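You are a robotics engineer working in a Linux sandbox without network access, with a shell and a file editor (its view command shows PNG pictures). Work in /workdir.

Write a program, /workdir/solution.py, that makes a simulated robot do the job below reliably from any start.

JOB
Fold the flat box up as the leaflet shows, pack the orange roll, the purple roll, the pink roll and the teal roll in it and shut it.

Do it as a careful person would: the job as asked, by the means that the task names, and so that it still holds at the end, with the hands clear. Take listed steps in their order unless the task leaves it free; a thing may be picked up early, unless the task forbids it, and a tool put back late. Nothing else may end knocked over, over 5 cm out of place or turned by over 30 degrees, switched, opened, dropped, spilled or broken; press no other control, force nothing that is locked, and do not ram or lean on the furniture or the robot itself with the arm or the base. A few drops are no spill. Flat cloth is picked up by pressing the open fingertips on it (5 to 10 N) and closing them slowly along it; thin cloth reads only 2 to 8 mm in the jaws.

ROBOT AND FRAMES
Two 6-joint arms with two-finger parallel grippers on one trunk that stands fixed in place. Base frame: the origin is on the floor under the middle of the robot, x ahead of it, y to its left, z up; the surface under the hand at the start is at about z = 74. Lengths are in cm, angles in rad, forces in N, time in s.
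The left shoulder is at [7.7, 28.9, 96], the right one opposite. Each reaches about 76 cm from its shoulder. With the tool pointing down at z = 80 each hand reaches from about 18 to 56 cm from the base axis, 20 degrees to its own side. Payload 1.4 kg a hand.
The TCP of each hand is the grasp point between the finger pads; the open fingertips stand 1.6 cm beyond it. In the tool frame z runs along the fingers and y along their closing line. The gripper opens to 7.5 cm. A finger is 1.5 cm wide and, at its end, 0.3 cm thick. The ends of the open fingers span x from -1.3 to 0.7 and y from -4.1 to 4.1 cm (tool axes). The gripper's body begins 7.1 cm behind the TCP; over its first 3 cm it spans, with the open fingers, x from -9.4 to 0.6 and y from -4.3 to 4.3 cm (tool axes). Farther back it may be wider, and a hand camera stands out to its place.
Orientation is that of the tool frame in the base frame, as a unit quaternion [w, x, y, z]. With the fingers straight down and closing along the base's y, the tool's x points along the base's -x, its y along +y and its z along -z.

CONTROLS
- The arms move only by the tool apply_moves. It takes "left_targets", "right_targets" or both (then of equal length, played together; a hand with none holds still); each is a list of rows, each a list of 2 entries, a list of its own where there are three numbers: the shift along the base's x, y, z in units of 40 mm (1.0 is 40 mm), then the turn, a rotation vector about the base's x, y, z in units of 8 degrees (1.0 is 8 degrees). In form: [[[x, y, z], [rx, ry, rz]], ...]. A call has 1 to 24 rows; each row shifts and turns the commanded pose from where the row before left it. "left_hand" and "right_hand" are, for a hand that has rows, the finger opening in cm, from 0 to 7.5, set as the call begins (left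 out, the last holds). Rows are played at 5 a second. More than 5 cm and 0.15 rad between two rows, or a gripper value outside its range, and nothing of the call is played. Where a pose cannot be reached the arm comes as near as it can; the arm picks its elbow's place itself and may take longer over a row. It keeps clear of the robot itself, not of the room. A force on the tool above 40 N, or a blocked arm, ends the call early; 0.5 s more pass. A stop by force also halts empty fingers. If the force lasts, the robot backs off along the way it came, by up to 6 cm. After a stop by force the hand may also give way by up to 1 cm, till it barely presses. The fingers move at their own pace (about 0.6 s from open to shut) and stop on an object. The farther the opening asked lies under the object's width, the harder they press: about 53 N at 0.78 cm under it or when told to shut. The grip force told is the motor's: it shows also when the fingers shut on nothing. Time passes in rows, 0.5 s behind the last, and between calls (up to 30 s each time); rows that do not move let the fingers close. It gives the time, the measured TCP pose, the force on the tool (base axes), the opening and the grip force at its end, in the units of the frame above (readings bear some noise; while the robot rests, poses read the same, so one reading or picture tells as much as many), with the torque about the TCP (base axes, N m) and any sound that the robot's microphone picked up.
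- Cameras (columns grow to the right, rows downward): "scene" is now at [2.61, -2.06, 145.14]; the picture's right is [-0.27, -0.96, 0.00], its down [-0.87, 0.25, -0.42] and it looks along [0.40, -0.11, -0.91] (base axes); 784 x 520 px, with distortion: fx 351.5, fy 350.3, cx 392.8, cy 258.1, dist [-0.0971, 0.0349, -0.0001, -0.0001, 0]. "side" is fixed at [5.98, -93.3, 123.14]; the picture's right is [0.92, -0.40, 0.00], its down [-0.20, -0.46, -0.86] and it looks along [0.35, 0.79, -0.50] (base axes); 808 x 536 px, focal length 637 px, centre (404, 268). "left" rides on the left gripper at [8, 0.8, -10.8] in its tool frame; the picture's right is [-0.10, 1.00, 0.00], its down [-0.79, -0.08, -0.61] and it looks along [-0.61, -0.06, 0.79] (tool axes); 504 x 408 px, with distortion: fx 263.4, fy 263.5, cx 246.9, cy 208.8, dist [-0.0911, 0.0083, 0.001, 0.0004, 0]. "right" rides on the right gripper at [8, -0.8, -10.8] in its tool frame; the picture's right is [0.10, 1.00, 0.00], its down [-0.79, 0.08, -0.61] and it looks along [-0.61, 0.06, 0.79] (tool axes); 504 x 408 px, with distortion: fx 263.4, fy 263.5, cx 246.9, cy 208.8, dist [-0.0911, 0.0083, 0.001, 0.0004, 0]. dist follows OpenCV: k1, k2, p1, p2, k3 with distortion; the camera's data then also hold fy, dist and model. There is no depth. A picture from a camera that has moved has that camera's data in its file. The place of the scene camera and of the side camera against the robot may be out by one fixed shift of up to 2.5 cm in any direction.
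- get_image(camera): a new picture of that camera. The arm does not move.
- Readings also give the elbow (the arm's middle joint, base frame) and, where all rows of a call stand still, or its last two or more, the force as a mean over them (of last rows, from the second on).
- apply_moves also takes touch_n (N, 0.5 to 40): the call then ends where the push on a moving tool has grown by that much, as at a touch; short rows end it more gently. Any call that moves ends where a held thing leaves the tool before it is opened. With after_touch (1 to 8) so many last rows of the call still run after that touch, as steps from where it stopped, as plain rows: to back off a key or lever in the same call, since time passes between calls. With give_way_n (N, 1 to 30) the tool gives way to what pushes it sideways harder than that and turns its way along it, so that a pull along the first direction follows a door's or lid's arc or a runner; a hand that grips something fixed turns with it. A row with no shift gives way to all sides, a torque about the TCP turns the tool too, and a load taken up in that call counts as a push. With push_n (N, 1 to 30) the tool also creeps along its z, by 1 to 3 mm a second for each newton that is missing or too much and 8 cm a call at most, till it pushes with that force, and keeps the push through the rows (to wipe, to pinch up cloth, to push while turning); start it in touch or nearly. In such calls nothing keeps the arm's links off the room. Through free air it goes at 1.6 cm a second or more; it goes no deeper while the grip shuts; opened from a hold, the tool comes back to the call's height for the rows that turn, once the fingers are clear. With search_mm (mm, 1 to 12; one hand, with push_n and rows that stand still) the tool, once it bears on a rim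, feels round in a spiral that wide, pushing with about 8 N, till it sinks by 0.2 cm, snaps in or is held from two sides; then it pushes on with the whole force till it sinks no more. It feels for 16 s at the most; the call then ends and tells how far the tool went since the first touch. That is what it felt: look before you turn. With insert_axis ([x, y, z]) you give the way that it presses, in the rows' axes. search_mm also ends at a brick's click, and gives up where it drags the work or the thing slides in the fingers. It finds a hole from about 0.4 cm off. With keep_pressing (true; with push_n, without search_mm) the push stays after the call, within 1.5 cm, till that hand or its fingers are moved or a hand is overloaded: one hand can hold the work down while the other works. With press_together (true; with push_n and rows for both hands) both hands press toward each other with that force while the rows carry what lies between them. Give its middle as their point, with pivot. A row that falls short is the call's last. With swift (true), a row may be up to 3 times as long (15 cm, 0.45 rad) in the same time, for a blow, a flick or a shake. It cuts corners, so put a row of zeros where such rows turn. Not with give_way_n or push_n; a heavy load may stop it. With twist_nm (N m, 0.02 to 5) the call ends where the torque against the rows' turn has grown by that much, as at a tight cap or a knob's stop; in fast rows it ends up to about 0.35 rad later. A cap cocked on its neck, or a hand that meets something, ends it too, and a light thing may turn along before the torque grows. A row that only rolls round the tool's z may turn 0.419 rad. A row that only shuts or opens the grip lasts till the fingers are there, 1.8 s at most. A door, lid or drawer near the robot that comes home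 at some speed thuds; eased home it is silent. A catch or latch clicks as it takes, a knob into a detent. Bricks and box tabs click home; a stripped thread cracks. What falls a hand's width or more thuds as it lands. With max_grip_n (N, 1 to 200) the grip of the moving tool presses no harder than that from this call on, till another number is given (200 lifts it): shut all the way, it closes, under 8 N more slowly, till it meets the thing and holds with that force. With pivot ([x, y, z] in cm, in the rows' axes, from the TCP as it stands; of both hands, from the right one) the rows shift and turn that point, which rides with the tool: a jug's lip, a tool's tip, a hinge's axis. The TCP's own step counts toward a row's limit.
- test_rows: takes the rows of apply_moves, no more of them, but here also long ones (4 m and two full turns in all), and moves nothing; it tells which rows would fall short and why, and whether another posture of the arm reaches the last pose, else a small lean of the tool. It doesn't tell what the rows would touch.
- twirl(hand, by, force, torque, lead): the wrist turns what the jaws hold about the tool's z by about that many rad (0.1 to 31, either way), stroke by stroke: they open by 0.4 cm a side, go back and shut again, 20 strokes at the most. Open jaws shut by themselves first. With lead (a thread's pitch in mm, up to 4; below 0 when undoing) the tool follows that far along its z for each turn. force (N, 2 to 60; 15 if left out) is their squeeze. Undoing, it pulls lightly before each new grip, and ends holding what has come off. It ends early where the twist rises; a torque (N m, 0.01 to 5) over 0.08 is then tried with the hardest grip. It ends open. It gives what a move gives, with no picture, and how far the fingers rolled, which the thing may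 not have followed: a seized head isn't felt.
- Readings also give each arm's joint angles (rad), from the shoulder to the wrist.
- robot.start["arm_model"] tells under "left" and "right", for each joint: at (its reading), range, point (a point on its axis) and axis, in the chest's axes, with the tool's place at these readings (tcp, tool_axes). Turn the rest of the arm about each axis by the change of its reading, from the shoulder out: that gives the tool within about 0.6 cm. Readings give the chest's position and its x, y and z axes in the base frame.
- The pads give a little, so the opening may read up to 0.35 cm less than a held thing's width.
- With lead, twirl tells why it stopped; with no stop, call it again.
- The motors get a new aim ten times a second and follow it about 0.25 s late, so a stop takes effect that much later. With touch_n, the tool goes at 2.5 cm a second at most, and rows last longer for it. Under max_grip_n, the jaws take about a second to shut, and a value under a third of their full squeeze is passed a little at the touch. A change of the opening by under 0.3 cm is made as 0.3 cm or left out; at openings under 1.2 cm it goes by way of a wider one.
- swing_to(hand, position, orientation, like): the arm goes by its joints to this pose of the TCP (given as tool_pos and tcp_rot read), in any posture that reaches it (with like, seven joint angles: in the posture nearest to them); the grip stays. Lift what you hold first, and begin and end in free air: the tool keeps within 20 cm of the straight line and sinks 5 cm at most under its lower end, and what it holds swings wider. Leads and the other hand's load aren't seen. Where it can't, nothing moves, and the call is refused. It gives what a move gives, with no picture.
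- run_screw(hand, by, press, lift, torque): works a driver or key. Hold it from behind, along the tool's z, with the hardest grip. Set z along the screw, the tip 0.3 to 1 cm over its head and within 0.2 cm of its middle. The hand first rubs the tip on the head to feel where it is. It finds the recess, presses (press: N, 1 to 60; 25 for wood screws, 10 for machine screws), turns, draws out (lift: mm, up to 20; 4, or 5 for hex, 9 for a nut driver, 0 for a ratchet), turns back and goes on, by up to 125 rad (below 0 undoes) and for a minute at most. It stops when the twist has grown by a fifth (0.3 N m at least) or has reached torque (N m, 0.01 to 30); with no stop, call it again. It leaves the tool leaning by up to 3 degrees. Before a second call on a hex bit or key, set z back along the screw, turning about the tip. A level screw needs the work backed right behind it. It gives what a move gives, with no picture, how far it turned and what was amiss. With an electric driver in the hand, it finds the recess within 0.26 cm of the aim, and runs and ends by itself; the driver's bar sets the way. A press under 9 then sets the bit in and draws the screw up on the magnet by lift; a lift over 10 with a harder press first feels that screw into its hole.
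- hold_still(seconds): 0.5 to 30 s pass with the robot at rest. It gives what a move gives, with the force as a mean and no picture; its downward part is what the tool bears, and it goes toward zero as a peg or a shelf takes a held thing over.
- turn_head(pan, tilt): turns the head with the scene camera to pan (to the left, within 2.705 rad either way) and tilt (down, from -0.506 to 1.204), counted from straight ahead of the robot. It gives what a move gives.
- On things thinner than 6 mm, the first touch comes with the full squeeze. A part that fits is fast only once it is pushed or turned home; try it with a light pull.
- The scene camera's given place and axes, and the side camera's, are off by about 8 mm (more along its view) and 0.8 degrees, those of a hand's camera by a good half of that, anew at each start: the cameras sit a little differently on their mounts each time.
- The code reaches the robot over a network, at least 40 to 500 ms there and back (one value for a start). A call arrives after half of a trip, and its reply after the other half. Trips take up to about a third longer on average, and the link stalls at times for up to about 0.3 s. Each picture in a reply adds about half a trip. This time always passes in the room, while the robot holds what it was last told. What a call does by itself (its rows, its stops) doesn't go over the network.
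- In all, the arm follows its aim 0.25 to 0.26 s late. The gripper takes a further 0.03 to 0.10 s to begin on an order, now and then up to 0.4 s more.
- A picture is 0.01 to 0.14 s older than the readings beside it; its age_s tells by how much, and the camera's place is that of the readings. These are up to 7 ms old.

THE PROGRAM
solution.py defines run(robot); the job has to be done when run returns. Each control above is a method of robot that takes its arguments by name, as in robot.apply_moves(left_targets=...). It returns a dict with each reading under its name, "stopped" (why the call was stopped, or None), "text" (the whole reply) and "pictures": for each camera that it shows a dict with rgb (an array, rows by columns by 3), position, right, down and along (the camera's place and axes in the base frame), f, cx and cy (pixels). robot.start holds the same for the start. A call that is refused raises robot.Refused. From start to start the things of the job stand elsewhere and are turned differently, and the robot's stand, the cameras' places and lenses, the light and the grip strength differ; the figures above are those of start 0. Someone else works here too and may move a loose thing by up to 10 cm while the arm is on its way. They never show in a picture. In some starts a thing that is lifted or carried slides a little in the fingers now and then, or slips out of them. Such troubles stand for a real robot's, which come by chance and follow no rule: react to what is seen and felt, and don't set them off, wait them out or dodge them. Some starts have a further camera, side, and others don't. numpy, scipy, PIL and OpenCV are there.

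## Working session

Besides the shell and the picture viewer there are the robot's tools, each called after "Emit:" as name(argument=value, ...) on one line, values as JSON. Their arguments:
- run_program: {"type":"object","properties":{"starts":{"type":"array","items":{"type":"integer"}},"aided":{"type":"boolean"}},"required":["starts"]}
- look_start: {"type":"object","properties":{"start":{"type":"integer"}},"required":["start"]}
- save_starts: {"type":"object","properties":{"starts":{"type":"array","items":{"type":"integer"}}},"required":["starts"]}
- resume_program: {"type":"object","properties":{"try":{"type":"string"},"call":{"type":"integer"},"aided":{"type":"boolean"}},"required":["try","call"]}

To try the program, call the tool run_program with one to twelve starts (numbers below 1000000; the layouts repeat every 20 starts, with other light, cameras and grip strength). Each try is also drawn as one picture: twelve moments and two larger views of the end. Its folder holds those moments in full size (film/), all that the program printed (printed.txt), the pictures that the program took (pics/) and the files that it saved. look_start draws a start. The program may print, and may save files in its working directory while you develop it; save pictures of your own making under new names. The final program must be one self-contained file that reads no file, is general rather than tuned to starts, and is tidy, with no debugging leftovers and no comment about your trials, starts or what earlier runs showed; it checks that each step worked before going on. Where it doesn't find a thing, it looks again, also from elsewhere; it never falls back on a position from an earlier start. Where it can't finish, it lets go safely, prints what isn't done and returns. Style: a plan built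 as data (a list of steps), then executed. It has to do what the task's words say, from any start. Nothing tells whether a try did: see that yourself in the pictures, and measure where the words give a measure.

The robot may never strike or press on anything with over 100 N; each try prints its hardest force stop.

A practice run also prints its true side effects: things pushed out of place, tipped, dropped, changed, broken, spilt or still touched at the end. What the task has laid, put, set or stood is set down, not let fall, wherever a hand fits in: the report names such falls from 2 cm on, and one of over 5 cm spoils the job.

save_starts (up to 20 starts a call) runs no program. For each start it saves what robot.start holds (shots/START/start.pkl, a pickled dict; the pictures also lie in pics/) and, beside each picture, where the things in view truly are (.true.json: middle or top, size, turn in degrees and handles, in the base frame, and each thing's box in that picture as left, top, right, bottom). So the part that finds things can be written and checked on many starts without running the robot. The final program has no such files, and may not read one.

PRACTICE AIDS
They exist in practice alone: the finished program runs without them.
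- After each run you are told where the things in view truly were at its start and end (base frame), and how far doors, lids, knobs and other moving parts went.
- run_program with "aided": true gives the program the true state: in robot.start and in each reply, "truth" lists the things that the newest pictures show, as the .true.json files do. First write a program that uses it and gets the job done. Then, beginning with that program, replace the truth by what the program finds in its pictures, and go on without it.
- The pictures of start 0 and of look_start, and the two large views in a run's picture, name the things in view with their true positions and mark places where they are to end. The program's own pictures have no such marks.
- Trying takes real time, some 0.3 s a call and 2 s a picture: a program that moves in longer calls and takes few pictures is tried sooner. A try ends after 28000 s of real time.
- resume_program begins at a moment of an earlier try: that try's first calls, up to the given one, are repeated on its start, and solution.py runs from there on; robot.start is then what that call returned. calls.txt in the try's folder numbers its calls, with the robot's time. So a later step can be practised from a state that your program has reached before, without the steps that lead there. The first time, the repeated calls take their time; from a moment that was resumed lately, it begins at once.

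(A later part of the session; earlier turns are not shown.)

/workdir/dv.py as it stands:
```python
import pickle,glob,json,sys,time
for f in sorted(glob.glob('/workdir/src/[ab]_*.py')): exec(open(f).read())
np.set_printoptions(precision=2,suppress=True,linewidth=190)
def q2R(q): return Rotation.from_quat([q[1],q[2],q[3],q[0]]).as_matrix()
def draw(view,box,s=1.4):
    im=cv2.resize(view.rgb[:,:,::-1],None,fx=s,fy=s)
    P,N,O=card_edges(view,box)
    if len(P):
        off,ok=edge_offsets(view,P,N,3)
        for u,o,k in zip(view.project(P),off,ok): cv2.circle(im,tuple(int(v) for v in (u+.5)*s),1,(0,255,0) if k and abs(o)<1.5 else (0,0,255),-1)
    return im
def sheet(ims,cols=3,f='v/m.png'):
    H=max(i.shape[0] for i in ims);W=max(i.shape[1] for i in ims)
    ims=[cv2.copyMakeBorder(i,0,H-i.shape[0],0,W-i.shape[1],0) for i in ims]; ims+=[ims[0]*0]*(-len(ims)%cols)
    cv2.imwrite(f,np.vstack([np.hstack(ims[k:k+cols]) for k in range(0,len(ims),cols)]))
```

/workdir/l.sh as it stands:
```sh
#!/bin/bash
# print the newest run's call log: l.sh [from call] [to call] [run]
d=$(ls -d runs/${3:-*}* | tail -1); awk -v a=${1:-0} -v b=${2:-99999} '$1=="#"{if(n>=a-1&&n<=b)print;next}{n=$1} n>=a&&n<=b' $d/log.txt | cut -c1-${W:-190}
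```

```bash
cd /workdir; cat src/g_front.py src/h_lid.py
```

```text
# ---------------------------------------------------------------- rolling the front wall over the ears

FRONT = ["front wall", "wall top", "inner wall"]

# The outer finger holds the front wall while the inner one comes over it. Each row: the wall's angle, how far up it
# the outer fingertip is, the hand's roll, its opening, and the force (out, up) and the torque that it exerts.
LIFTING = np.array([(85, 2.9, -58, WIDE, -4.5, 0, 20), (88, 2.7, -66, 6.6, -4, 0, 14), (89, 2.7, -66, 5.8, -4, 0, 14),
                    (90, 2.7, -66, 5.0, -4, 0, 14), (90, 2.7, -64, 4.3, -4, 0, 14)])
ROLLING = np.array([(90, 2.7, -52, 3.7, -3, -1, 12), (88, 2.7, -38, 3.4, -2, -3, 12), (86, 2.7, -26, 3.3, -1, -6, 12),
                    (85, 2.7, -16, 3.1, -1, -8, 12)])
PUSHING = np.array([(86, 2, -6, 2.9, -1, -push, 10) for push in (6, 9, 12, 15, 18, 21)])
CLOSING = np.array([(89, 1, 0, opening, 0, -3, 8) for opening in (2.9, 2.3, 1.8, 1.3)])


def hold_base(robot, arm, poses):
    """Press the base down with the other hand, out of the way of these poses."""
    holder = robot.other(arm)
    holds = (brace_pose(robot, holder, [(x, y) for x in (0, -3, 3)], joints_of(arm, poses), 20) for y in (0, -2, -4, -6))
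    brace(robot, holder, next((hold for hold in holds if hold is not None), None), 20, .15 * robot.box.R[:, 1])


def raise_front(robot):
    """Pinch the inner wall's lifted edge, crease the wall top by it, and then the front wall."""
    closed = vec(6, 47, 12)

    def depth(cut):
        return min(2.2, (cut.edge(cut.rests)[1] + HALF) / cos(25), (cut.widths[-1] - .6) * sin(cut.rests.sum() + 25))

    def pose(cut, angles, back=0):
        return cut.pinch(angles, angles.sum() - 90, depth(cut), back)[0]

    def curled(roll):
        return vec(9, roll + 71, 10)

    def rate(cut):
        rolls = np.arange(10, 31, 5)
        poses = [cut.pinch(cut.rests, -25, depth(cut), back)[0] for back in (6, 0)] + [pose(cut, vec(52, 48, 0))]
        cut.most = rolls[np.minimum.accumulate(cut.room(poses + [pose(cut, curled(roll)) for roll in rolls], 4, 0, NAMES))[3:] > 0].max(initial=0)
        return cut.most and cut.most + 40 * (cut.arm.name == "left") - abs(cut.lean) / 3 - abs(cut.along)

    cut = choose(sections(robot, FRONT, leans=range(-30, 31, 10)), rate, "raise the front wall")
    arm, deep, over, lifted_wall = cut.arm, depth(cut), curled(cut.most), vec(52, 48, 0)
    note("raise", arm.name, cut.along, cut.lean, cut.flip, cut.most, round(deep, 1))
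    hold_base(robot, arm, [pose(cut, closed, 7), pose(cut, over), pose(cut, lifted_wall), pose(cut, lifted_wall, 5)])
    take_edge(robot, cut, -25, deep, closed, 0)

    def bend(angles, force, twist):
        goal = cut.pinch(angles, angles.sum() - 90, deep)[0]
        if arm.margin(arm.joints(*goal)) > 0:
            robot.move(arm, goal, step=.5, swing=5, load=cut.load(goal, cut.corners(angles)[1], force, twist), wait=2)

    for angles in np.linspace(closed, over, 6):
        bend(angles, (-5, -1.5), 20)
    eased = vec(12, 60, 3)
    bend(eased, (0, 3), 5)
    for angles in np.linspace(eased, lifted_wall, 4)[1:]:
        bend(angles, 4.8 * heading(angles[0] + 90), 0)
    rests = np.maximum(cut.rests, springs_back_to(np.maximum(over, lifted_wall)))
    bend(rests, (0, 0), 0)
    robot.move(arm, grip=4, wait=3)
    robot.move(arm, cut.pinch(rests, rests.sum() - 90, deep, 5)[0], step=1.2)
    robot.box = robot.box.folded(dict(zip(FRONT, rests)))


def roll_front(robot):
    """Raise the front wall with one finger, turn the inner wall down with the other and squeeze the tabs home."""
    rest = robot.box.angles["front wall"]

    def pose(cut, angle, height, roll, opening, *_, back=0):
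        tip = height * heading(angle) + HALF * heading(angle - 90)
        corner = (WIDTH["front wall"] + .2) * heading(angle) + HALF * heading(angle - 90)
        tip = tip + heading(roll) * max(0, (corner - tip) @ heading(roll))
        return cut.pose(tip, roll, opening / 2, back)

    def load(cut, stage):
        return cut.load(pose(cut, *stage), (0, 0), stage[4:6], stage[6])

    start = vec(max(rest - 10, 10), 3.1, -45, WIDE, 0, 0, 0)
    stages = np.vstack([np.linspace(np.r_[rest, start[1:]], LIFTING[0], 4)[1:], LIFTING[1:]])
    stages[:3, 4:] = [(*(5.5 * heading(angle + 90) * (1, .5)), 20) for angle in stages[:3, 0]]

    def poses(cut):
        return [pose(cut, *start, back=6)] + [pose(cut, *stage) for stage in (start, *stages, *ROLLING, CLOSING[0], CLOSING[-1])]

    def rate(cut):
        room = cut.room(poses(cut), 5, 8, NAMES).min()
        return room if room < 0 else min(room, 1) + 3 * (cut.arm.name == "left") + 2 - abs(cut.lean) / 20 - abs(cut.along) / 5

    cut = choose(sections(robot, FRONT, leans=range(-30, 31, 10)), rate, "roll the front wall")
    arm = cut.arm
    note("roll", arm.name, cut.along, cut.lean, cut.flip)
    hold_base(robot, arm, poses(cut)[::3] + poses(cut)[-1:])
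    robot.travel(arm, poses(cut)[0], WIDE)
    robot.look(arm.name)
    cut.aim()
    robot.move(arm, poses(cut)[1], step=1, wait=1)
    robot.settle(arm, .25)
    more = np.zeros(7)

    def go(stage, tries=3, **options):
        for _ in range(tries):
            trace(stage, more[4:6])
            robot.move(arm, pose(cut, *stage), step=.5, swing=4, load=load(cut, stage + more), **{"grip": stage[3], "squeeze": 200, "wait": 1, **options})
            error = arm.tip_error() @ cut.out
            if abs(error) < .35 or stage[0] < 80:
                break
            more[[4, 6]] += np.clip(error, -1, 1) * vec(-1.5, 5)
        save(robot)
        if abs(error) > 1.5:
            raise Failed("the front wall slipped")
        return stage[1] + arm.tip_error()[2]

    for stage in stages:
        go(stage)
    for _ in range(3):
        for stage in ROLLING:
            go(stage)
        if any(go(stage, 1) < 2.1 for stage in PUSHING):
            break
        for stage in ROLLING[:0:-1]:
            go(stage, 1)
    else:
        raise Failed("the inner wall is stuck")
    for stage in CLOSING:
        go(stage, 2)
    save(robot, "caged")
    for squeeze in (25, 200):
        go(vec(90, 1, 0, .9, 0, -6, 8), 1, grip=0, squeeze=squeeze, wait=5)
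    robot.move(arm, wait=3)
    robot.move(arm, grip=3, wait=3)
    robot.rise(arm, 6)
    robot.box = robot.box.folded(dict.fromkeys(FRONT + ["far side", "near side", "far front ear", "near front ear"], 90))


def press_home(robot):
    """Press on the wall top with both fingertips until the inner wall's tabs click into their slots."""
    arm = robot.arms["right"]
    let_go(robot)
    options = [placed(robot.box.at((0, 8.2, 4.3)), tool(robot.box.R[:, 0], 0, lean, flip)) for lean in (0, -15, 15) for flip in (1, -1)]
    pose = choose(options, lambda p: min(1, merit(robot, arm, [p, lifted(p, 5)], other=False)) * -p[1][2, 2] ** 9, "press the wall top")
    robot.make_way(arm, [pose, lifted(pose, 5)])
    robot.travel(arm, lifted(pose, 5), WIDE)
    robot.look(arm.name)
    pose = placed(robot.box.at((0, 8.2, 4.3)), pose[1])
    robot.move(arm, lifted(pose, 1), wait=1)
    robot.settle(arm, .2)
    pose = lifted(pose, robot.land(arm, pose))
    for force in (5, 10, 15, 20, 24, 28):
        robot.move(arm, pose, load=wrench(-UP * force, TIP * pose[1][:, 2]), wait=1)
    robot.move(arm, wait=4)
    robot.rise(arm)


# ---------------------------------------------------------------- the back wall and the lid
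# The lid has no catch. The flap is creased only so far that it still springs against the inner wall, which holds the lid.

LID_CREASE, FLAP_EDGE, WALL_TOP = -12.58, -31.95, 4.22
TUCKED = 102
AJAR = 69


def carried(pose, before, after, name):
    """Where a pose gets to that rides on a panel."""
    k = NAMES.index(name)
    Q = after.turns[k] @ before.turns[k].T
    return after.shifts[k] + Q @ (pose[0] - before.shifts[k]), Q @ pose[1]


def raise_back(robot):
    """Pinch the flap's raised edge, crease the flap, and stand the lid and the back wall up by it."""
    over, eased = vec(100), vec(58)
    first = np.clip(robot.box.angles["flap"] - 40, -25, 0)

    def depth(cut):
        return min(2.2, (cut.edge(cut.rests)[1] + HALF) / cos(first), (cut.widths[-1] - .6) * sin(cut.rests.sum() - first))

    def lifting(cut, most, back=0):
        pose = cut.pinch(eased, eased[0] - 90, deep, back)[0]
        boxes = [robot.box.folded({"back wall": wall, "lid": wall / 10}) for wall in np.arange(0, most + 1, 7.)]
        return [carried(pose, robot.box, box, "lid") for box in boxes]

    def rate(cut):
        poses = [cut.pinch(start, first, deep, back)[0] for back in (6, 0)] + [cut.pinch(over, over[0] - 90, deep)[0]]
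        room = np.minimum(cut.room(poses + lifting(cut, 63), 3, also=family("back wall")),
                          np.r_[1, 1, 1, cut.room(lifting(cut, 63, 4), 3, also=family("back wall"))])
        cut.most = 7 * (np.argmax(np.r_[room, -1] < 0) - 4)
        return cut.most - 40 - abs(cut.lean) / 4 - abs(cut.along)

    cuts = sections(robot, ["flap"], leans=range(-30, 31, 10))
    start, deep = cuts[0].rests, depth(cuts[0])
    cut = choose(cuts, rate, "raise the back wall")
    arm, holder = cut.arm, robot.other(cut.arm)
    note("back", arm.name, cut.along, cut.lean, cut.flip, cut.most, round(deep, 1))
    passing = joints_of(arm, lifting(cut, cut.most)[::2] + lifting(cut, cut.most, 4)[-1:])
    holds = (brace_pose(robot, holder, [(x, y) for x in (0, -3, 3)], passing, 8) for y in (1, 4))
    brace(robot, holder, next((hold for hold in holds if hold is not None), None), 8)
    closed = vec(90 + first)
    take_edge(robot, cut, first, deep, closed, 3)
    steer(robot, cut, closed, over, deep, 3, wait=2)
    steer(robot, cut, over, eased, deep, 0)
    path, away = lifting(cut, cut.most), lifting(cut, cut.most, 4)
    for i in range(0, len(path), 4):
        robot.move(arm, *path[i:i + 4], swing=4, wait=1)
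    wall = springs_back_to(cut.most) + 5
    back = int(wall / 7) + 1
    robot.move(arm, *path[:back - 1:-1], swing=4, wait=1)
    robot.move(arm, grip=3, wait=3)
    robot.move(arm, away[back], step=1.2)
    robot.box = robot.box.folded({"flap": eased[0], "back wall": wall, "lid": 4})
    let_go(robot)


def on_lid(box, wall, lid, along, roll, lean, flip, gap=0):
    """The open hand behind the lid with its front fingertip along from the lid's crease, and the load that closes the lid."""
    box = box.folded({"back wall": wall, "lid": lid})
    gap += max(0, (WIDTH["lid"] - along) * np.tan(np.radians(110 - wall - lid - roll)))
    tip = box.on("lid", (0, LID_CREASE - along, -HALF - gap))
    pose = placed(tip, tool(box.R[:, 1], roll, lean, flip), (.55 * np.sign(lean * flip), flip * (WIDE / 2 + HALF), TIP))
    return pose, wrench(box.turns[NAMES.index("lid")][:, 2] * 18 / along * (wall > 85), tip - pose[0])


def astride_back(lid):
    """The wall's and the lid's angles, the front fingertip's place and the roll, with the rear fingertip on the back wall."""
    alongs = np.arange(4, 9, .02)
    spans = vec(.2, 1.4) + alongs[:, None] * heading(90 - lid) + HALF * heading(180 - lid)
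    i = np.abs(np.linalg.norm(spans, axis=1) - WIDE - HALF).argmin()
    return 90, lid, alongs[i], np.degrees(np.arctan2(spans[i, 1], spans[i, 0]))


def against_flap(box, lid, flap, gap=0):
    """The open hand with its fingers' slanted edges upright against the flap's edge, clear of the wall top."""
    overhang = max(90 - lid - (TUCKED - 90), 0)
    edge = box.folded({"back wall": 90, "lid": lid, "flap": flap}).on("flap", (0, FLAP_EDGE, -HALF))
    upward = turn(box.R[:, 0], overhang) @ UP
    corner = edge + upward * max(-1.4, TABLE + WALL_TOP + .9 - edge[2]) + box.R[:, 1] * gap
    return placed(corner, tool(box.R[:, 0], 0, overhang - 45), (-.55, 0, TIP))


def shut_lid(robot):
    """One hand brings the lid down and backs the box, while the other pushes the flap in behind the inner wall."""
    arm, helper = robot.arms["right"], robot.arms["left"]
    wall, lid = (robot.box.angles[name] for name in ("back wall", "lid"))
    seat = astride_back(AJAR)
    stages = [(a, lid, 14, 35) for a in np.linspace(wall, 88, 5)]
    stages += [(90, a, np.interp(a, (12, 46), (14, 4.8)), 33) for a in np.linspace(lid + 6, 60, 9)] + [seat]

    def sweep(style):
        first = on_lid(robot.box, *stages[0], *style, 2.5)[0]
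        return [(first[0] - 5 * first[1][:, 2], first[1]), first] + [on_lid(robot.box, *stage, *style)[0] for stage in stages]

    def rate(style):
        poses = sweep(style) + [on_lid(robot.box, *astride_back(90), *style)[0]]
        return min(1, merit(robot, arm, poses, other=False)) * (100 - abs(style[0]))

    style = choose([(lean, flip) for lean in range(-30, 31, 10) for flip in (1, -1)], rate, "shut the lid")
    note("shut", style)
    later = [robot.box.folded({"back wall": 90, "lid": a}) for a in (45, 60, AJAR + 4)]
    hold = brace_pose(robot, helper, [(x, 8.3, WALL_TOP) for x in (0, -4, 4)], joints_of(arm, sweep(style)[::3] + sweep(style)[-1:]), 10, later)
    brace(robot, helper, hold, 10)
    robot.travel(arm, sweep(style)[0], WIDE)
    robot.look(arm.name, {"back wall": (wall - 15, wall + 15), "lid": (0, lid + 12)})
    robot.move(arm, sweep(style)[1], step=1, wait=1)
    for stage in stages:
        pose, load = on_lid(robot.box, *stage, *style)
        robot.move(arm, pose, load=load, step=.8, wait=1)
    forward = robot.box.R[:, 1]
    robot.move(arm, load=load + wrench(3 * forward), wait=3)
    robot.move(arm, load=load, wait=2)
    robot.box = robot.box.folded({"back wall": 90, "lid": AJAR})
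    save(robot, "ajar")
    tuck_flap(robot, style)


def tuck_flap(robot, style):
    arm, helper = robot.arms["right"], robot.arms["left"]
    flap = robot.box.angles["flap"]
    robot.bracing = None
    robot.move(helper, wait=3)
    p, R = helper.pose(helper.goal)
    ready = against_flap(robot.box, AJAR, flap, 3.5)
    robot.move(helper, (p + UP * 1.5 + robot.box.R[:, 1], R), (p + UP * 3 + 4 * robot.box.R[:, 1], R), step=1)
    robot.travel(helper, lifted(ready, 1), WIDE)
    held = robot.box
    snap(robot, robot.look(helper.name, {"lid": (AJAR - 10, AJAR + 10), "flap": (flap - 15, flap + 15)}))
    box, (lid, flap) = robot.box, (robot.box.angles[name] for name in ("lid", "flap"))
    note("tuck", round(lid), round(flap))
    forward = box.R[:, 1]
    robot.move(helper, against_flap(box, lid, flap, .5), step=.8, wait=1)
    robot.settle(helper, .25)

    def both(now, flap, push, drag=0, gap=0):
        pose, load = on_lid(held, *astride_back(now + AJAR - lid), *style)
        rear = wrench(push * forward, pose[1] @ vec(0, -style[1] * WIDE / 2, TIP))
        pushing = against_flap(box, now, flap, gap)
        paths = {each.name: np.linspace(each.goal, each.joints(*goal), 4)[1:] for each, goal in ((arm, pose), (helper, pushing))}
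        trace(round(now), round(flap), push)
        robot.play(paths, loads={"right": load * (1 + drag) + rear, "left": wrench(-push * forward, pushing[1] @ vec(-.55, 0, TIP))}, wait=1)

    for share in (0, .25, .5, .75, 1):
        both(lid, flap + (TUCKED - flap) * share, 2 + 6 * share)
    for now in np.linspace(lid, 85, 6)[1:]:
        both(now, TUCKED, 8, 2)
    both(85, 90, 3, 2)
    both(85, 90, 0, 2, 2)
    for drag in (2, 4, 6):
        both(91, 90, 0, drag, 3)
    robot.api.get_image(camera="scene")
    robot.move(arm, wait=4)
    robot.rise(arm, 8)
    robot.box = robot.box.folded({"back wall": 90, "lid": 90, "flap": 88})
```

```bash
cd /workdir; cat devbot.py common.py e34.py e33.py; cat c.sh mk.sh mock.py
```

```text
# ======== dev harness
import pickle,glob,sys,traceback
np.set_printoptions(precision=2,suppress=True,linewidth=200)
TRUE={'left side':'far side','right side':'near side','left front ear':'far front ear','right front ear':'near front ear','left back ear':'far back ear','right back ear':'near back ear','left lid wing':'far wing','right lid wing':'near wing','lid flap':'flap'}
class Api:
    def __init__(s,r): s.r=r; s.start=r.start; s.T={}; s.n=0; s.t=r.start['time_s']; s.see(r.start); s.ex=None; s.keys=set()
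    def see(s,o):
        s.fresh=set()
        for t in o.get('truth') or []:
            n=t['name'].replace('flat box ',''); n=TRUE.get(n,n); s.T[n]=t; s.fresh.add(n)
    def __getattr__(s,name):
        def f(**k):
            s.k=k; o=getattr(s.r,name)(**k); s.n+=1; s.see(o); s.t=o.get('time_s',s.t); s.o=o
            if o.get('stopped'): print('STOP',s.n,o['stopped'][:110])
            ex=[l for l in o['text'].split('\n') if l.split(':')[0] not in o and l.strip()] if name=='apply_moves' else s.ex
            if ex and ex!=s.ex: print('TEXT',s.n,[l[:200] for l in ex[:3]])
            s.ex=ex
            for key in o:
                if key not in s.start and key not in('stopped','text','truth','heard','taken') and 'stop' not in key and 'mean' not in key and 'allow' not in key and (key not in s.keys or 'reach' in key): s.keys.add(key); print('KEY',s.n,key,str(o[key])[:200])
            if o.get('heard'): print('HEARD',s.n,o['heard'])
            return o
        return f
HIST={}
def save(r,tag=''):
    st=dict(arms={h:{k:v for k,v in a.__dict__.items()} for h,a in r.arms.items()},box=r.box and (r.box.place,r.box.angles),rest={k:v for k,v in r.__dict__.items() if k not in('api','arms','box','seen','bracing')},bracing=r.bracing and r.bracing.name,n=r.api.n,T=r.api.T)
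    HIST[r.api.t]=pickle.dumps(st); pickle.dump(HIST,open('state.pkl','wb'))
    if tag: print(f'== {tag}: call {r.api.n}')
def boot(robot):
    if robot.start['time_s']==0: r=Robot(Api(robot))
    else:
        r=Robot.__new__(Robot); r.api=Api(robot); r.arms={h:Arm.__new__(Arm) for h in HANDS}
        H=pickle.load(open(glob.glob(f'/workdir/runs/{RESUME}*/state.pkl')[0],'rb')); HIST.update({t:v for t,v in H.items() if t<=robot.start['time_s']+.7})
        st=pickle.loads(HIST[max(HIST)]); assert abs(max(HIST)-robot.start['time_s'])<1.5,(max(HIST),robot.start['time_s'])
        for h,a in st['arms'].items(): r.arms[h].__dict__.update({'unsure':False,**a})
        r.box=st['box'] and Box(*st['box']); r.__dict__.update(st['rest']); r.bracing=r.arms.get(st.get('bracing')); r.api.n=st['n']; r.api.T={**st['T'],**r.api.T}
    globals()["CUR"]=r; return r
def truebox(r):
    T=r.api.T; b=T['flat box']
    return Box([*b['centre'][:2],(b['yaw']+360)%360-180],{n:T[n]['now'] if n in T else 0. for n in NAMES[1:]})
def say(r,tag,arm=None,parts=(),extra=''):
    T=r.api.T; out=f'{r.api.n} {tag}:'
    if arm:
        p,R=arm.now; g=arm.pose(arm.goal)
        out+=f' dp{((p-g[0])@r.box.R).round(1)} dr{(np.degrees(rotation_vector(R@g[1].T))@r.box.R).round(0)} F{(arm.felt[:3]@r.box.R).round(0)} o{arm.opening:.2f} g{arm.squeeze:.0f}'
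    out+=' | '+' '.join(f"{n}={T[n]['now']:.0f}{'' if n in r.api.fresh else '*'}/{r.box.angles[n]:.0f}" for n in parts if n in T)
    if 'flat box' in T: b=truebox(r); out+=f" B{b.place[:2]}{b.place[2]:.0f}/{r.box.place.round(1)}"
    print(out,extra)
_bf=best_fit
def best_fit(view,box,prior,loose,ranges):
    if not globals().get('MOCK') and 'flat box' in CUR.api.T:
        d={k:v for k,v in view.__dict__.items() if k not in('brown','light')}
        pickle.dump((d,box.place,box.angles,prior,loose,ranges,truebox(CUR).angles,CUR.api.fresh),open(f'look_{CUR.api.n:03d}.pkl','wb'))
    return _bf(view,box,prior,loose,ranges)
SHORT={'far side':'fs','near side':'ns','far front ear':'ffe','near front ear':'nfe','far back ear':'fbe','near back ear':'nbe','front wall':'fw','wall top':'wt','inner wall':'iw','back wall':'bw','lid':'lid','far wing':'fwg','near wing':'nwg','flap':'flap'}
_take=Robot.take; LAST={}
def V(v,d=1): return ','.join(f'{x:.{d}f}'.replace('-0.0','0.0') if d else str(int(round(x))) for x in v)
def take(r,reply):
    _take(r,reply); api=r.api; fr=[f for f in traceback.extract_stack()[:-1] if f.name not in('play','move','<module>')][-1]
    out=f'{api.n} {fr.name}:{fr.lineno}'; B=r.box.R if r.box else np.eye(3)
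    for h,a in r.arms.items():
        if h+'_targets' in api.k or api.k.get('hand')==h:
            p,R=a.now; g=a.pose(a.goal)
            out+=f' {h[0].upper()}{len(api.k.get(h+"_targets",[]))} e{V((p+TIP*R[:,2]-g[0]-TIP*g[1][:,2])@B)} r{V(np.degrees(rotation_vector(R@g[1].T))@B,0)} F{V(a.felt[:3]@B,0)} T{V(a.felt[3:]@B,0)} o{a.opening:.1f}g{a.squeeze:.0f}'
            d=np.linalg.norm(a.told[0]-a.reading[0])
            if d>6: out+=f' d{d:.0f}/{np.linalg.norm(rotation_vector(a.told[1]@a.reading[1].T)):.2f}/{np.abs(a.joints(*a.told)-a.joints(*a.reading)).max():.2f}'
    ch=[n for n in SHORT if n in api.T and abs(api.T[n]['now']-LAST.get(n,0))>.9]; LAST.update({n:api.T[n]['now'] for n in ch})
    out+=' | '+' '.join(f'{SHORT[n]}{LAST[n]:.0f}' for n in ch)
    if 'flat box' in api.T:
        b=truebox(r).place
        if np.abs((b-LAST.get('b',0))*[1,1,.3]).max()>.25: out+=' B'+V(b); LAST['b']=b
    open('log.txt','a').write(out+'\n'); return reply
Robot.take=take
def note(*a): print(*a); print('#',*a,file=open('log.txt','a'))
def snap(r,fit,name=None):
    view,box=fit.view,fit.box
    s=1.3; im=cv2.resize(view.rgb[:,:,::-1],None,fx=s,fy=s); P,N,O=card_edges(view,box)
    if len(P):
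        off,ok=edge_offsets(view,P,N,3)
        for u,o,k in zip(view.project(P),off,ok): cv2.circle(im,tuple(int(v) for v in (u+.5)*s),1,(0,255,0) if k and abs(o)<1.5 else (0,0,255),-1)
    cv2.imwrite(f'fit_{r.api.n:03d}{name or ""}.png',im)
def trace(*a): print('#',*a,file=open('log.txt','a'))
def probe(r,arm):
    "hand pose against the box, seen by its own camera"
    if globals().get('MOCK'): return
    view=r.view(arm.name); box=r.box.folded(truebox(r).angles)
    fit=_bf(view,box,np.diag(vec(.8,.8,.5,.04,.04,.04)**2),{},{}); snap(r,fit)
    p,R=arm.now; Q=fit.view.R@view.R.T; p=fit.view.eye+Q@(p-view.eye); R=Q@R
    tips=[(p+R@vec(0,s*arm.opening/2,TIP)-box.origin)@box.R for s in (1,-1)]
    trace('probe tips',V(tips[0],2),V(tips[1],2),'z',V(R[:,2]@box.R,2),'shift',V(fit.change[:3]@box.R),V(np.degrees(fit.change[3:])@box.R),f'{fit.agree}/{fit.count}')
def calibrate(r,arm,spots):
    for (x,y,z),head,roll,lean in spots:
        opts=[placed(r.box.at((x+dx,y+dy,z)),tool(turn(UP,head+dh)@Y,roll,lean+dl)) for dx in (0,-4,4) for dy in (0,5) for dh in (0,-25,25) for dl in (0,-15,-30,-45,15)]
        ok=[o for o in opts if merit(r,arm,[o])>1]
        r.travel(arm,ok[0],WIDE); f=r.look(arm.name,slid=0); snap(r,f)
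        note('cal',arm.name,f'{np.degrees(arm.offset).round(1)} {f.change[:3]} {np.degrees(f.change[3:]).round(1)} {f.agree}/{f.count}')
def drag(r,arm,goal):
    a=r.box; b=Box(goal,a.angles); R=tool(Y)
    def P(box,h,z): return placed(box.at((0,0,z)),turn(UP,box.place[2]+h)@R)
    h=choose((0,30,-30,60,-60,90,-90),lambda h:merit(r,arm,[P(a,h,4),P(a,h,.3),P(b,h,.3)]),'drag')
    r.travel(arm,P(a,h,3),WIDE); r.move(arm,P(a,h,.3),step=.5,load=wrench(-UP*5),wait=2)
    way=unit(b.origin-a.origin)
    r.move(arm,P(b,h,.3),step=.5,swing=2,load=wrench(-UP*5+way*2),wait=2)
    r.move(arm,load=wrench(-UP*2),wait=2); r.move(arm,P(b,h,9),step=1); r.box=b; r.look(arm.name,slid=1.5)
def sync(r,tag=''):
    "take the truth for the box"
    if globals().get('MOCK'): save(r,tag); return
    r.api.hold_still(seconds=.5) if 0 else None
    t=truebox(r); d=t.place-r.box.place
    note(tag,' '.join(f'{SHORT[n]}{t.angles[n]:.0f}/{r.box.angles[n]:.0f}' for n in SHORT if t.angles[n]>1 or r.box.angles[n]>1),'slid',d.round(1))
    r.box=t if np.hypot(*d[:2])>3.5 else r.box.folded(t.angles); save(r,tag)
def begin(robot):
    r=boot(robot); R=r.arms['right']; L=r.arms['left']
    if not r.box:
        r.box=truebox(r); r.doubt[:3,:3]=np.diag(vec(1,1,2)**2)
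        r.leaflet=vec(r.api.T['label roll tray']['centre'][0]+17,0,74),vec(-.866,0,.5)
        r.low_things=[(vec(*t['centre']),3.5,76.8) for n,t in r.api.T.items() if n.endswith(' roll')]
        r.park(R)
        calibrate(r,L,[((0,6,14),-50,0,-15),((0,8,9),0,-20,0),((0,8,9),-110,15,-20)]); r.park(L)
        calibrate(r,R,[((2,0,16),0,0,0),((0,-4,8),90,15,0),((-2,-8,8),-60,-20,0),((0,-18,9),0,15,-20)])
        drag(r,R,(38.5,-17,-5)); save(r,'dragged')
    return r,R,L
def passes(r,chain,want,lift=14,n=7,most=163):
    for i in range(n):
        a=sum(r.box.angles[c] for c in chain)
        if a>=want: return
        if a<lift: fold(r,chain)
        elif a<55: curl(r,chain)
        else: flatten(r,chain,most); most+=5
        sync(r,'pass')
    raise Failed(str(chain))
RESUME="067"
def run(robot):
    r,R,L=begin(robot)
    try:
        for n in ('far back ear','far front ear','near front ear','near back ear'): fold_ear(r,n); sync(r,'ear')
        let_go(r); sync(r,'ears')
        for i in range(7):
            if sum(r.box.angles[c] for c in FRONT)>=15: break
            fold(r,FRONT[1:]); sync(r,'pass')
        raise_front(r); sync(r,'raised')
        roll_front(r); sync(r,'rolled')
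        press_home(r); sync(r,'home')
        for n in ('far wing','near wing'): passes(r,[n],88,most=168)
        while r.box.angles['flap']<14: fold(r,['flap']); sync(r,'pass')
        raise_back(r); sync(r,'back')
    except Failed as e: print('FAILED',e)
RESUME="079"
def run(robot):
    r,R,L=begin(robot)
    try:
        for n in ('far back ear','near back ear'): fold_ear(r,n); sync(r,'ear')
        raise_back(r); sync(r,'back')
        shut_lid(r); r.api.hold_still(seconds=10); r.park(R); r.api.get_image(camera='scene'); sync(r,'shut')
    except Failed as e: print('FAILED',e)
#!/bin/bash
# compact log with the trace comment at the end of each line
./l.sh $1 $2 $3 | awk '/^#/{m=$0; gsub(/ +/," ",m); next}{print $0, m; m=""}' | sed -E 's/:[0-9]+ / /' | cut -c1-${W:-170}
#!/bin/bash
cd /workdir; cat src/[a-y]_*.py devbot.py common.py $1 > solution.py; python3 -m py_compile solution.py
"""Dry run without physics: renders the box that the program believes in. usage: mock.py start | mock.py run call"""
import sys,pickle,json,glob,os,copy,numpy as np,cv2
from scipy.spatial.transform import Rotation as Rt
G={'__name__':'sol'}; exec(compile(open('/workdir/solution.py').read(),'solution.py','exec'),G)
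def frames():
    import types
    f=sys._getframe()
    while f: yield types.SimpleNamespace(name=f.f_code.co_name,f_locals=f.f_locals); f=f.f_back
class Mock:
    Refused=Exception
    def __init__(s,i):
        s.start=st=pickle.load(open(f'/workdir/shots/{i}/start.pkl','rb')); T={}
        for f in glob.glob(f'/workdir/shots/{i}/pics/*.true.json'):
            for t in json.load(open(f))['things']: T[t['name']]=t
        st['truth']=list(T.values()); s.o={k:copy.deepcopy(v) for k,v in st.items() if k not in('pictures','truth','arm_model')}; s.o['text']=''
        s.P={h:(np.array(st[h+'_tool_pos']),Rt.from_quat(np.roll(st[h+'_tcp_rot'],-1)).as_matrix()) for h in('left','right')}
    def reply(s):
        r=G.get('CUR')
        for h,a in r.arms.items():
            p,R=a.pose(a.aim); s.P[h]=p,R; s.o[h+'_tool_pos']=list(p); s.o[h+'_tcp_rot']=list(np.roll(Rt.from_matrix(R).as_quat(),1)); s.o[h+"_force"]=[0,0,8 if any(f.name=='land' and f.f_locals.get('height',1)<.1 for f in frames()) else 0]; s.o[h+'_torque']=[0,0,0]
        s.o['time_s']+=1; s.o['stopped']=None; return dict(s.o)
    def apply_moves(s,**k):
        for h in s.P:
            if h+'_hand' in k: assert h+'_targets' in k; s.o[h+'_opening']=next((f.f_locals['opening'] for f in frames() if 0),k[h+'_hand'])
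            s.o[h+'_opening']=next((f.f_locals['opening']-.25 for f in frames() if f.name=='fold' and h+'_targets' in k and 'waits' in f.f_locals and not any(g.name=='lift_thumb' for g in frames())),s.o[h+'_opening'])
            assert len(k.get(h+'_targets',[]))<=24 and np.isfinite(np.array(k.get(h+'_targets',[0]))).all()
        if os.environ.get('OFF'):
            for h,a in G['CUR'].arms.items():
                if h+'_targets' in k:
                    p,R=a.pose(a.aim); o=a.told[0]-p; l=getattr(s,h,o*0); setattr(s,h,o)
                    if np.linalg.norm(o)>3: print(G['CUR'].api.n+1,len(k[h+'_targets']),o.round(1),'%.1f d%.1f rot%.0f'%(np.linalg.norm(o),np.linalg.norm(o-l),np.degrees(np.linalg.norm(G['rotation_vector'](a.told[1]@R.T)))))
        return s.reply()
    def swing_to(s,**k): return s.reply()
    def hold_still(s,**k): return s.reply()
    def get_image(s,camera):
        r=G['CUR']; pic=dict(s.start['pictures'][camera])
        if camera in s.P:
            a=r.arms[camera]; p,R=a.pose(a.aim); C=R@a.camera[1]; pic.update(position=p+R@a.camera[0],right=C[:,0],down=C[:,1],along=C[:,2])
            if len(a.mounts)<5: a.mounts=[np.zeros(3)]*5
        v=G['View'](pic); W,H=v.size
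        if camera in s.P: p,R=a.pose(a.aim+a.offset); v.eye,v.R=p+R@(a.camera[0]+np.median(a.mounts,0)),R@a.camera[1]
        im=np.full((H*2,W*2,3),120,'u1'); b=r.box; Q=[]
        for n,pn in G['PANELS'].items():
            o=np.array(pn[3]); o=np.concatenate([np.linspace(x,y,8)[:-1] for x,y in zip(o,np.roll(o,-1,0))]); F=[b.on(n,np.c_[o,o[:,0]*0+z]) for z in(.15,-.15)]
            F.sort(key=lambda f:-np.linalg.norm(f.mean(0)-v.eye)); Q.append((n!='base',abs(b.angles.get(n,0))>5,-np.linalg.norm(F[0].mean(0)-v.eye),F))
        px=lambda P:np.int32(v.project(P)*2+1)
        for q in sorted(Q,key=lambda q:q[:3]):
            cv2.fillPoly(im,[px(q[3][0])],(50,45,40) if q[1] else (170,135,95)); cv2.fillPoly(im,[px(q[3][1])],(170,135,95))
            if not q[0]:
                for sl in G['SLOTS']: cv2.fillPoly(im,[px(b.on('base',np.c_[sl,[.15]*4]))],(60,60,60))
        pic['rgb']=cv2.resize(im,(int(W),int(H)),interpolation=cv2.INTER_AREA); return dict(pictures={camera:pic},text='',time_s=s.o['time_s'])
os.makedirs('/tmp/mock',exist_ok=True); os.chdir('/tmp/mock'); G['MOCK']=True
m=Mock(int(sys.argv[1]))
if len(sys.argv)>2:
    H=pickle.load(open(glob.glob(f'/workdir/runs/{G["RESUME"]}*/state.pkl')[0],'rb')); t=[t for t,v in H.items() if pickle.loads(v)['n']==int(sys.argv[2])][0]
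    m.start['time_s']=m.o['time_s']=t; m.start['truth']=[]
G['run'](m)
```

Emit:
resume_program(try="067_start18", call=258, aided=true)

```text
start 18: the program ran to its end; ended at 507 s after 53 calls; force stops 0; side effects: roll box inner is still touched; roll box left front ear is still touched; picture: runs/082_start18/film.png
truly, at the start (base frame, cm): flat box middle [39.5, -10.4, 74.1], turned 173.0 degrees; orange roll middle [35.6, 22.7, 75.5], turned -141.0 degrees; flat box inside top [39.4, -10.5, 74.3], turned 173.0 degrees; purple roll middle [35.4, 14.1, 75.5], turned -106.0 degrees; pink roll middle [44.2, 22.6, 75.5], turned -71.0 degrees; teal roll middle [44.0, 14.0, 75.5], turned -36.0 degrees; flat box right side middle [29.4, -9.2, 74.1], turned to 0.0 degrees (shut 90.0, open 0.0); flat box right front ear middle [30.7, 1.5, 74.1], turned to 0.0 degrees (shut 90.0, open 0.0); label roll tray middle [39.8, 18.4, 74.6], turned -91.0 degrees; flat box right back ear middle [28.2, -19.7, 74.1], turned to 0.0 degrees (shut 90.0, open 0.0); flat box front wall middle [40.7, 0.2, 74.1], turned to -0.0 degrees (shut 90.0, open 0.0); flat box wall top middle [40.9, 2.5, 74.1], turned to 0.0 degrees (shut 90.0, open 0.0); flat box back wall middle [38.2, -20.9, 74.1], turned to -0.0 degrees (shut 90.0, open 0.0); flat box inner wall middle [41.2, 4.7, 74.1], turned to 0.0 degrees (shut 90.0, open 0.0); flat box right lid wing middle [27.9, -30.2, 74.1], turned to 0.0 degrees (shut 90.0, open 0.0); flat box left side middle [49.5, -11.5, 74.1], turned to 0.0 degrees (shut 90.0, open 0.0)
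truly, at the end (base frame, cm): flat box middle [39.1, -16.2, 74.2], turned 171.0 degrees; orange roll middle [35.6, 22.7, 75.5], turned -141.0 degrees; flat box inside top [39.1, -16.3, 74.4], turned 171.0 degrees; purple roll middle [35.4, 14.1, 75.5], turned -106.0 degrees; pink roll middle [44.2, 22.6, 75.5], turned -71.0 degrees; teal roll middle [44.0, 14.0, 75.5], turned -36.0 degrees; flat box left front ear middle [46.7, -7.6, 76.2], turned to 56.2 degrees (shut 90.0, open 0.0); flat box right front ear middle [32.3, -4.2, 76.1], turned to -3.7 degrees (shut 90.0, open 0.0); flat box inner wall middle [41.5, -1.2, 74.2], turned to 0.6 degrees (shut 90.0, open 0.0); flat box wall top middle [41.1, -3.4, 74.2], turned to 0.0 degrees (shut 90.0, open 0.0); flat box front wall middle [40.8, -5.7, 74.2], turned to -0.8 degrees (shut 90.0, open 0.0); flat box left side middle [47.2, -17.4, 76.2], turned to 90.5 degrees (shut 90.0, open 0.0); flat box right side middle [30.8, -14.9, 76.1], turned to 83.2 degrees (shut 90.0, open 0.0); flat box left back ear middle [43.7, -25.4, 76.2], turned to 87.4 degrees (shut 90.0, open 0.0); label roll tray middle [39.8, 18.4, 74.6], turned -91.0 degrees; flat box back wall middle [37.5, -26.7, 74.2], turned to -0.0 degrees (shut 90.0, open 0.0)
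truly, parts that move: flat box right side turns from 90 (shut) to 0 (open) degrees: 0 at the start, 0 to 142.1 on the way, 83.2 at the end; flat box right front ear turns from 90 (shut) to 0 (open) degrees: 0 at the start, -17.5 to 1.1 on the way, -3.7 at the end; flat box right back ear turns from 90 (shut) to 0 (open) degrees: 0 at the start, -17.5 to 1.1 on the way, -3.7 at the end; flat box front wall turns from 90 (shut) to 0 (open) degrees: -0 at the start, -1.2 to 0.2 on the way, -0.8 at the end; flat box wall top turns from 90 (shut) to 0 (open) degrees: 0 at the start, -0.1 to 0.2 on the way, 0 at the end; flat box back wall turns from 90 (shut) to 0 (open) degrees: -0 at the start, -0.6 to 1.3 on the way, -0 at the end; flat box inner wall turns from 90 (shut) to 0 (open) degrees: 0 at the start, 0 to 0.7 on the way, 0.6 at the end; flat box right lid wing turns from 90 (shut) to 0 (open) degrees: 0 at the start, 0 to 0.2 on the way, 0.2 at the end
ear far back ear right [ 10.32 -11.95   0.  ] [-0.82  0.57  0.  ] 1 [ -5.87 162.13]
brace left [-6.  15.5  0.3] [ 0.2 -0.2 -1. ]
ear fs85/84 ns83/83 fbe87/89 slid [-0.6 -0.8 -2.8]
== ear: call 285
ear far front ear right [10.32 12.35  0.  ] [-1.  0.  0.] -1 [ 12.78 152.78]
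brace left [-6.  15.5  0.3] [ 0.  0. -1.]
KEY 311 right hand out of reach, approached as far as the arm can row 8 (row 8: the arm would meet the other arm; short by 0.4 cm and 0.087 rad)
FAILED right hand out of reach, approached as far as the arm can: row 8 (row 8: the arm would meet the other arm; short by 0.4 cm and 0.087 rad)
```

```bash
cd /workdir; W=170 ./c.sh 259 312
```

```text
259 travel R24 e8.7,8.0,-5.1 r2,12,38 F2,-1,0 T3,-1,7 o7.4g0 d12/0.72/0.42 | fs85 ns83 ffe-9 nfe-4 fbe-9 nbe-4 B39.1,-16.0,-8.0 
260 travel R11 e0.3,-0.4,0.4 r-1,-1,0 F2,-2,1 T2,-6,6 o7.4g0 |  
261 travel L22 e0.1,0.1,0.0 r0,0,0 F-3,1,0 T8,5,-2 o0.0g42 |  
262 land L10 e0.4,-0.1,0.2 r0,0,0 F1,0,2 T7,2,2 o0.0g42 |  
263 land L2 e0.4,-0.1,0.2 r0,-1,0 F1,0,1 T6,1,-5 o0.0g42 |  
264 land L2 e0.4,-0.1,0.2 r0,0,0 F0,0,1 T2,2,2 o0.0g42 |  
265 land L2 e0.5,-0.2,0.2 r0,-1,0 F1,0,2 T4,-2,-2 o0.0g42 |  
266 land L2 e0.4,-0.1,0.2 r0,0,0 F1,1,3 T6,-1,-1 o0.0g41 |  
267 land L2 e0.4,-0.1,0.4 r0,0,0 F0,1,4 T5,2,2 o0.0g42 |  
268 land L2 e0.4,-0.2,0.7 r0,0,0 F-1,2,6 T10,3,-2 o0.0g42 |  
269 brace L3 e0.6,-0.2,0.2 r0,-1,0 F3,-1,2 T1,0,3 o0.0g42 |  
270 brace L3 e0.7,-0.2,0.1 r0,-1,0 F3,0,4 T-5,-4,-5 o0.0g42 |  
271 travel R24 e-1.1,-4.3,2.5 r-5,3,-14 F-4,2,-1 T-16,-4,0 o5.5g0 |  
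272 travel R4 e-0.2,0.2,0.0 r0,1,0 F-3,1,0 T-6,3,-4 o5.5g0 |  
274 fold_ear R5 e0.1,0.0,0.2 r0,0,0 F0,0,1 T-7,4,4 o5.5g0 |  
275 fold_ear R6 e0.0,0.0,0.1 r0,0,0 F-1,1,2 T-5,6,1 o5.5g0 |  
276 fold_ear R6 e0.6,0.0,-0.1 r0,-1,0 F5,-2,1 T-13,5,3 o0.2g59 | fs90 fbe-6 
277 fold_ear R8 e-0.3,-0.2,0.0 r0,1,0 F1,-2,0 T-3,2,12 o0.2g59 | fs89 fbe41 B38.8,-16.1,-10.0 
278 fold_ear R8 e-0.1,0.0,0.0 r0,1,1 F-2,-1,0 T-8,3,10 o0.2g58 | fbe91 B39.1,-16.0,-8.0 
279 fold_ear R8 e0.0,0.1,0.1 r0,1,1 F-3,-2,1 T-5,6,8 o0.2g59 | fbe140 
280 fold_ear R2 e-0.1,0.1,0.1 r0,1,1 F-3,-2,0 T-2,9,7 o0.2g60 | fbe147 B39.0,-16.0,-9.0 
281 fold_ear R2 e0.0,0.0,0.2 r0,0,1 F-2,-3,1 T-10,2,8 o0.2g59 | fbe154 fw-1 B39.0,-16.0,-8.0 
282 fold_ear R2 e0.2,0.0,0.2 r0,0,0 F-3,-2,0 T-9,0,7 o0.2g59 | fs90 fbe162 
283 fold_ear R14 e-0.5,-0.2,-0.2 r0,2,-1 F1,1,-3 T11,3,-10 o0.2g59 | fs88 fbe89 fw0 B38.7,-16.1,-9.0 
284 fold_ear R4 e-0.4,-0.1,-0.2 r0,1,0 F0,0,-2 T-4,5,-3 o3.0g0 | fs85 fbe87 
285 fold_ear R3 e0.7,0.3,0.3 r1,-1,0 F3,0,0 T1,-4,7 o3.0g0 |  
286 let_go L5 e0.4,-0.2,0.2 r0,-1,0 F2,-1,0 T5,-7,2 o0.0g42 |  # ear far front ear right [10.32 12.35 0. ] [-1. 0. 0.] -1 [ 12.78 152.78]
287 rise L5 e0.6,-0.3,-0.1 r0,-1,0 F0,1,-2 T2,-2,3 o0.0g42 |  
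288 travel R24 e5.4,1.8,-2.6 r-1,0,7 F0,1,-2 T0,-5,-5 o7.4g0 d7/0.11/0.19 |  # brace left [-6. 15.5 0.3] [ 0. 0. -1.]
289 travel R6 e0.1,0.0,0.2 r0,0,0 F1,0,-2 T-4,1,-2 o7.4g0 |  
290 travel L24 e0.4,0.1,-0.1 r0,0,-1 F2,0,2 T-1,9,3 o0.0g42 |  
291 land L10 e0.4,-0.1,0.1 r0,0,-1 F0,0,2 T0,6,0 o0.0g42 |  
292 land L2 e0.4,-0.1,0.1 r0,0,-1 F0,0,2 T-1,10,3 o0.0g42 |  
293 land L2 e0.3,0.0,0.0 r0,0,-1 F0,1,1 T-3,5,1 o0.0g42 |  
294 land L2 e0.3,-0.1,0.1 r0,0,-1 F-1,0,1 T0,7,3 o0.0g42 |  
295 land L2 e0.4,-0.1,0.2 r0,0,-1 F-1,0,2 T-1,6,1 o0.0g42 |  
296 land L2 e0.4,-0.1,0.5 r0,0,-1 F0,0,4 T2,5,6 o0.0g42 |  
297 land L2 e0.4,-0.1,0.8 r0,0,-1 F0,0,6 T5,6,-1 o0.0g43 |  
298 land L2 e0.4,-0.1,1.1 r0,0,-1 F-1,0,8 T4,2,5 o0.0g42 |  
299 brace L3 e0.3,0.0,0.1 r0,0,-1 F-2,2,0 T0,0,0 o0.0g42 |  
300 brace L3 e0.4,-0.2,0.1 r-1,0,-1 F0,0,2 T1,1,3 o0.0g42 |  
301 brace L3 e0.4,-0.2,0.0 r0,0,-1 F1,0,6 T2,7,4 o0.0g42 |  
302 travel R24 e3.7,-17.9,8.6 r2,-8,9 F-5,0,-2 T-2,-2,3 o5.4g0 d21/0.24/0.55 |  
303 travel R11 e-0.7,0.5,0.2 r1,1,0 F-5,-3,0 T2,-1,6 o5.4g0 |  
305 fold_ear R5 e-0.2,0.4,0.1 r1,1,0 F0,1,1 T0,7,4 o5.4g0 |  
306 settle R2 e0.1,0.0,-0.4 r0,0,0 F4,3,-1 T2,9,3 o5.4g0 |  
307 settle R2 e-0.1,-0.1,-0.3 r0,0,0 F0,0,-3 T3,-1,1 o5.4g0 |  
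308 settle R2 e0.1,0.0,0.1 r0,0,0 F0,1,-1 T3,-1,3 o5.4g0 |  
309 fold_ear R6 e0.0,-0.1,0.2 r0,0,0 F1,0,2 T1,6,0 o5.4g0 |  
310 fold_ear R8 e0.9,0.3,0.2 r1,-2,0 F6,4,0 T-12,6,6 o0.2g59 | fs90 ffe13 B39.2,-16.2,-9.0 
311 fold_ear R9 e0.4,0.2,0.1 r0,-1,-6 F-4,-4,-1 T5,-3,-6 o0.2g59 | ffe56 fw-1 
```

View /workdir/runs/082_start18/film.png

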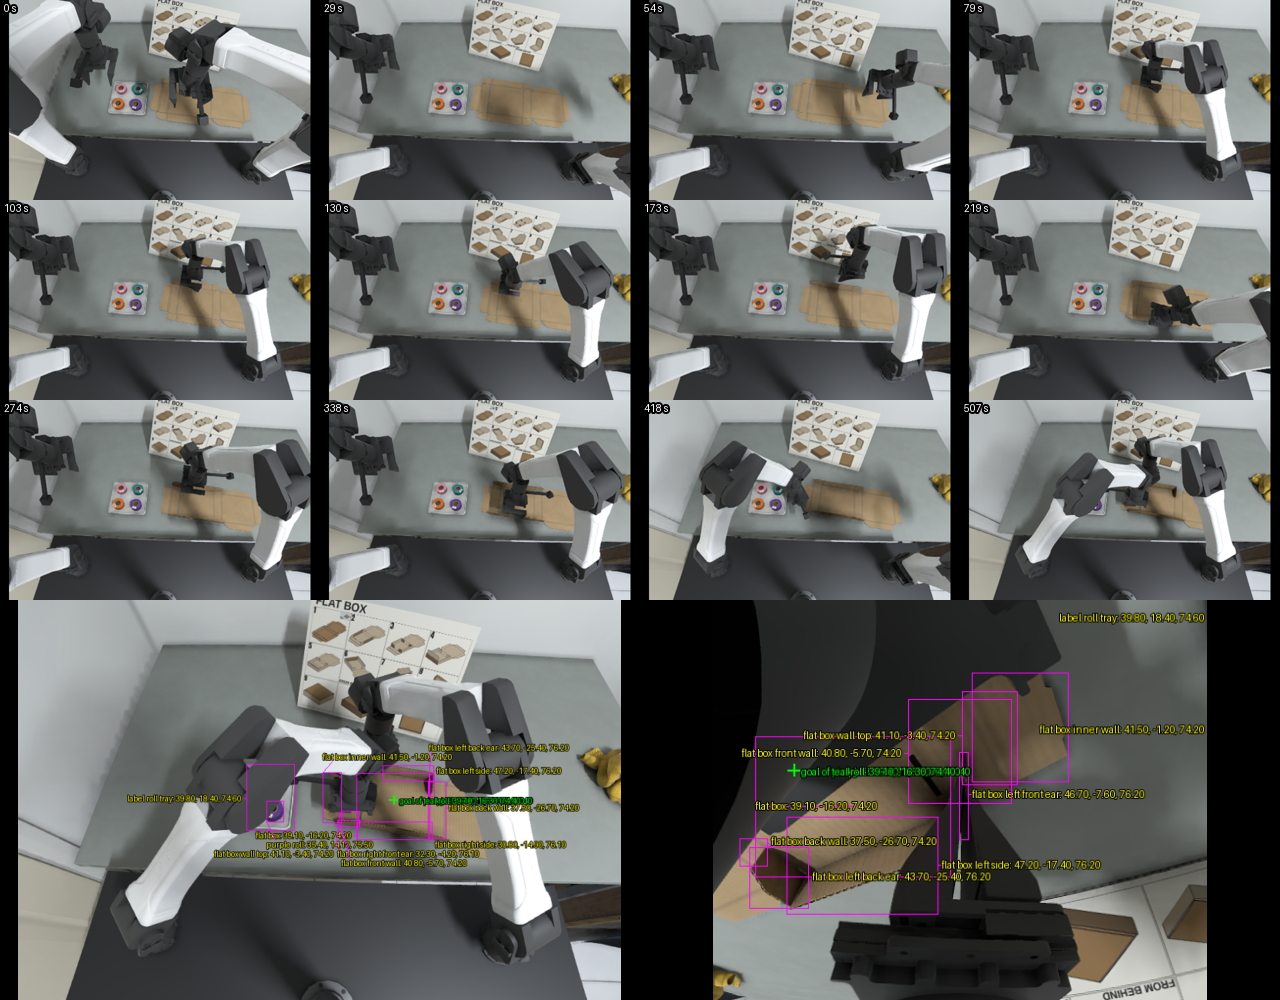

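```bash
cd /workdir; ls runs/082_start18 | head -30; tail -5 runs/082_start18/calls.txt | cut -c1-600; cat l.sh; cat lk.py | head -30
```

```text
calls.txt
film
film.png
log.txt
look_273.pkl
look_304.pkl
pics
printed.txt
solution.py
state.pkl
307 499.7 s apply_moves
308 500.7 s apply_moves
309 502.5 s apply_moves
310 504.8 s apply_moves
311 507.0 s apply_moves
#!/bin/bash
# print the newest run's call log: l.sh [from call] [to call] [run]
d=$(ls -d runs/${3:-*}* | tail -1); awk -v a=${1:-0} -v b=${2:-99999} '$1=="#"{if(n>=a-1&&n<=b)print;next}{n=$1} n>=a&&n<=b' $d/log.txt | cut -c1-${W:-190}
# show a saved look with the believed box drawn: lk.py run call [call...]
from dv import *
ims=[]
for n in sys.argv[2:]:
    d,place,angles,prior,loose,ranges,true,fresh=pickle.load(open(glob.glob(f'runs/{sys.argv[1]}*/look_{int(n):03d}.pkl')[0],'rb'))
    v=View.__new__(View); v.__dict__.update(d); sm=cv2.GaussianBlur(v.rgb.astype(np.float32),(0,0),.7); v.brown,v.light=sm[...,0]-sm[...,2],sm.mean(-1)
    box=Box(place,angles); f=best_fit(v,box,prior,loose,ranges)
    print(n,f.agree,f.count,f.change[:3],np.degrees(f.change[3:]),{k:(round(f.box.angles[k]),round(true[k])) for k in list(loose)+list(ranges) if abs(f.box.angles[k]-true[k])>2.5})
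    ims+=[draw(f.view,f.box,1.2)]
sheet(ims,min(2,len(ims)))
```

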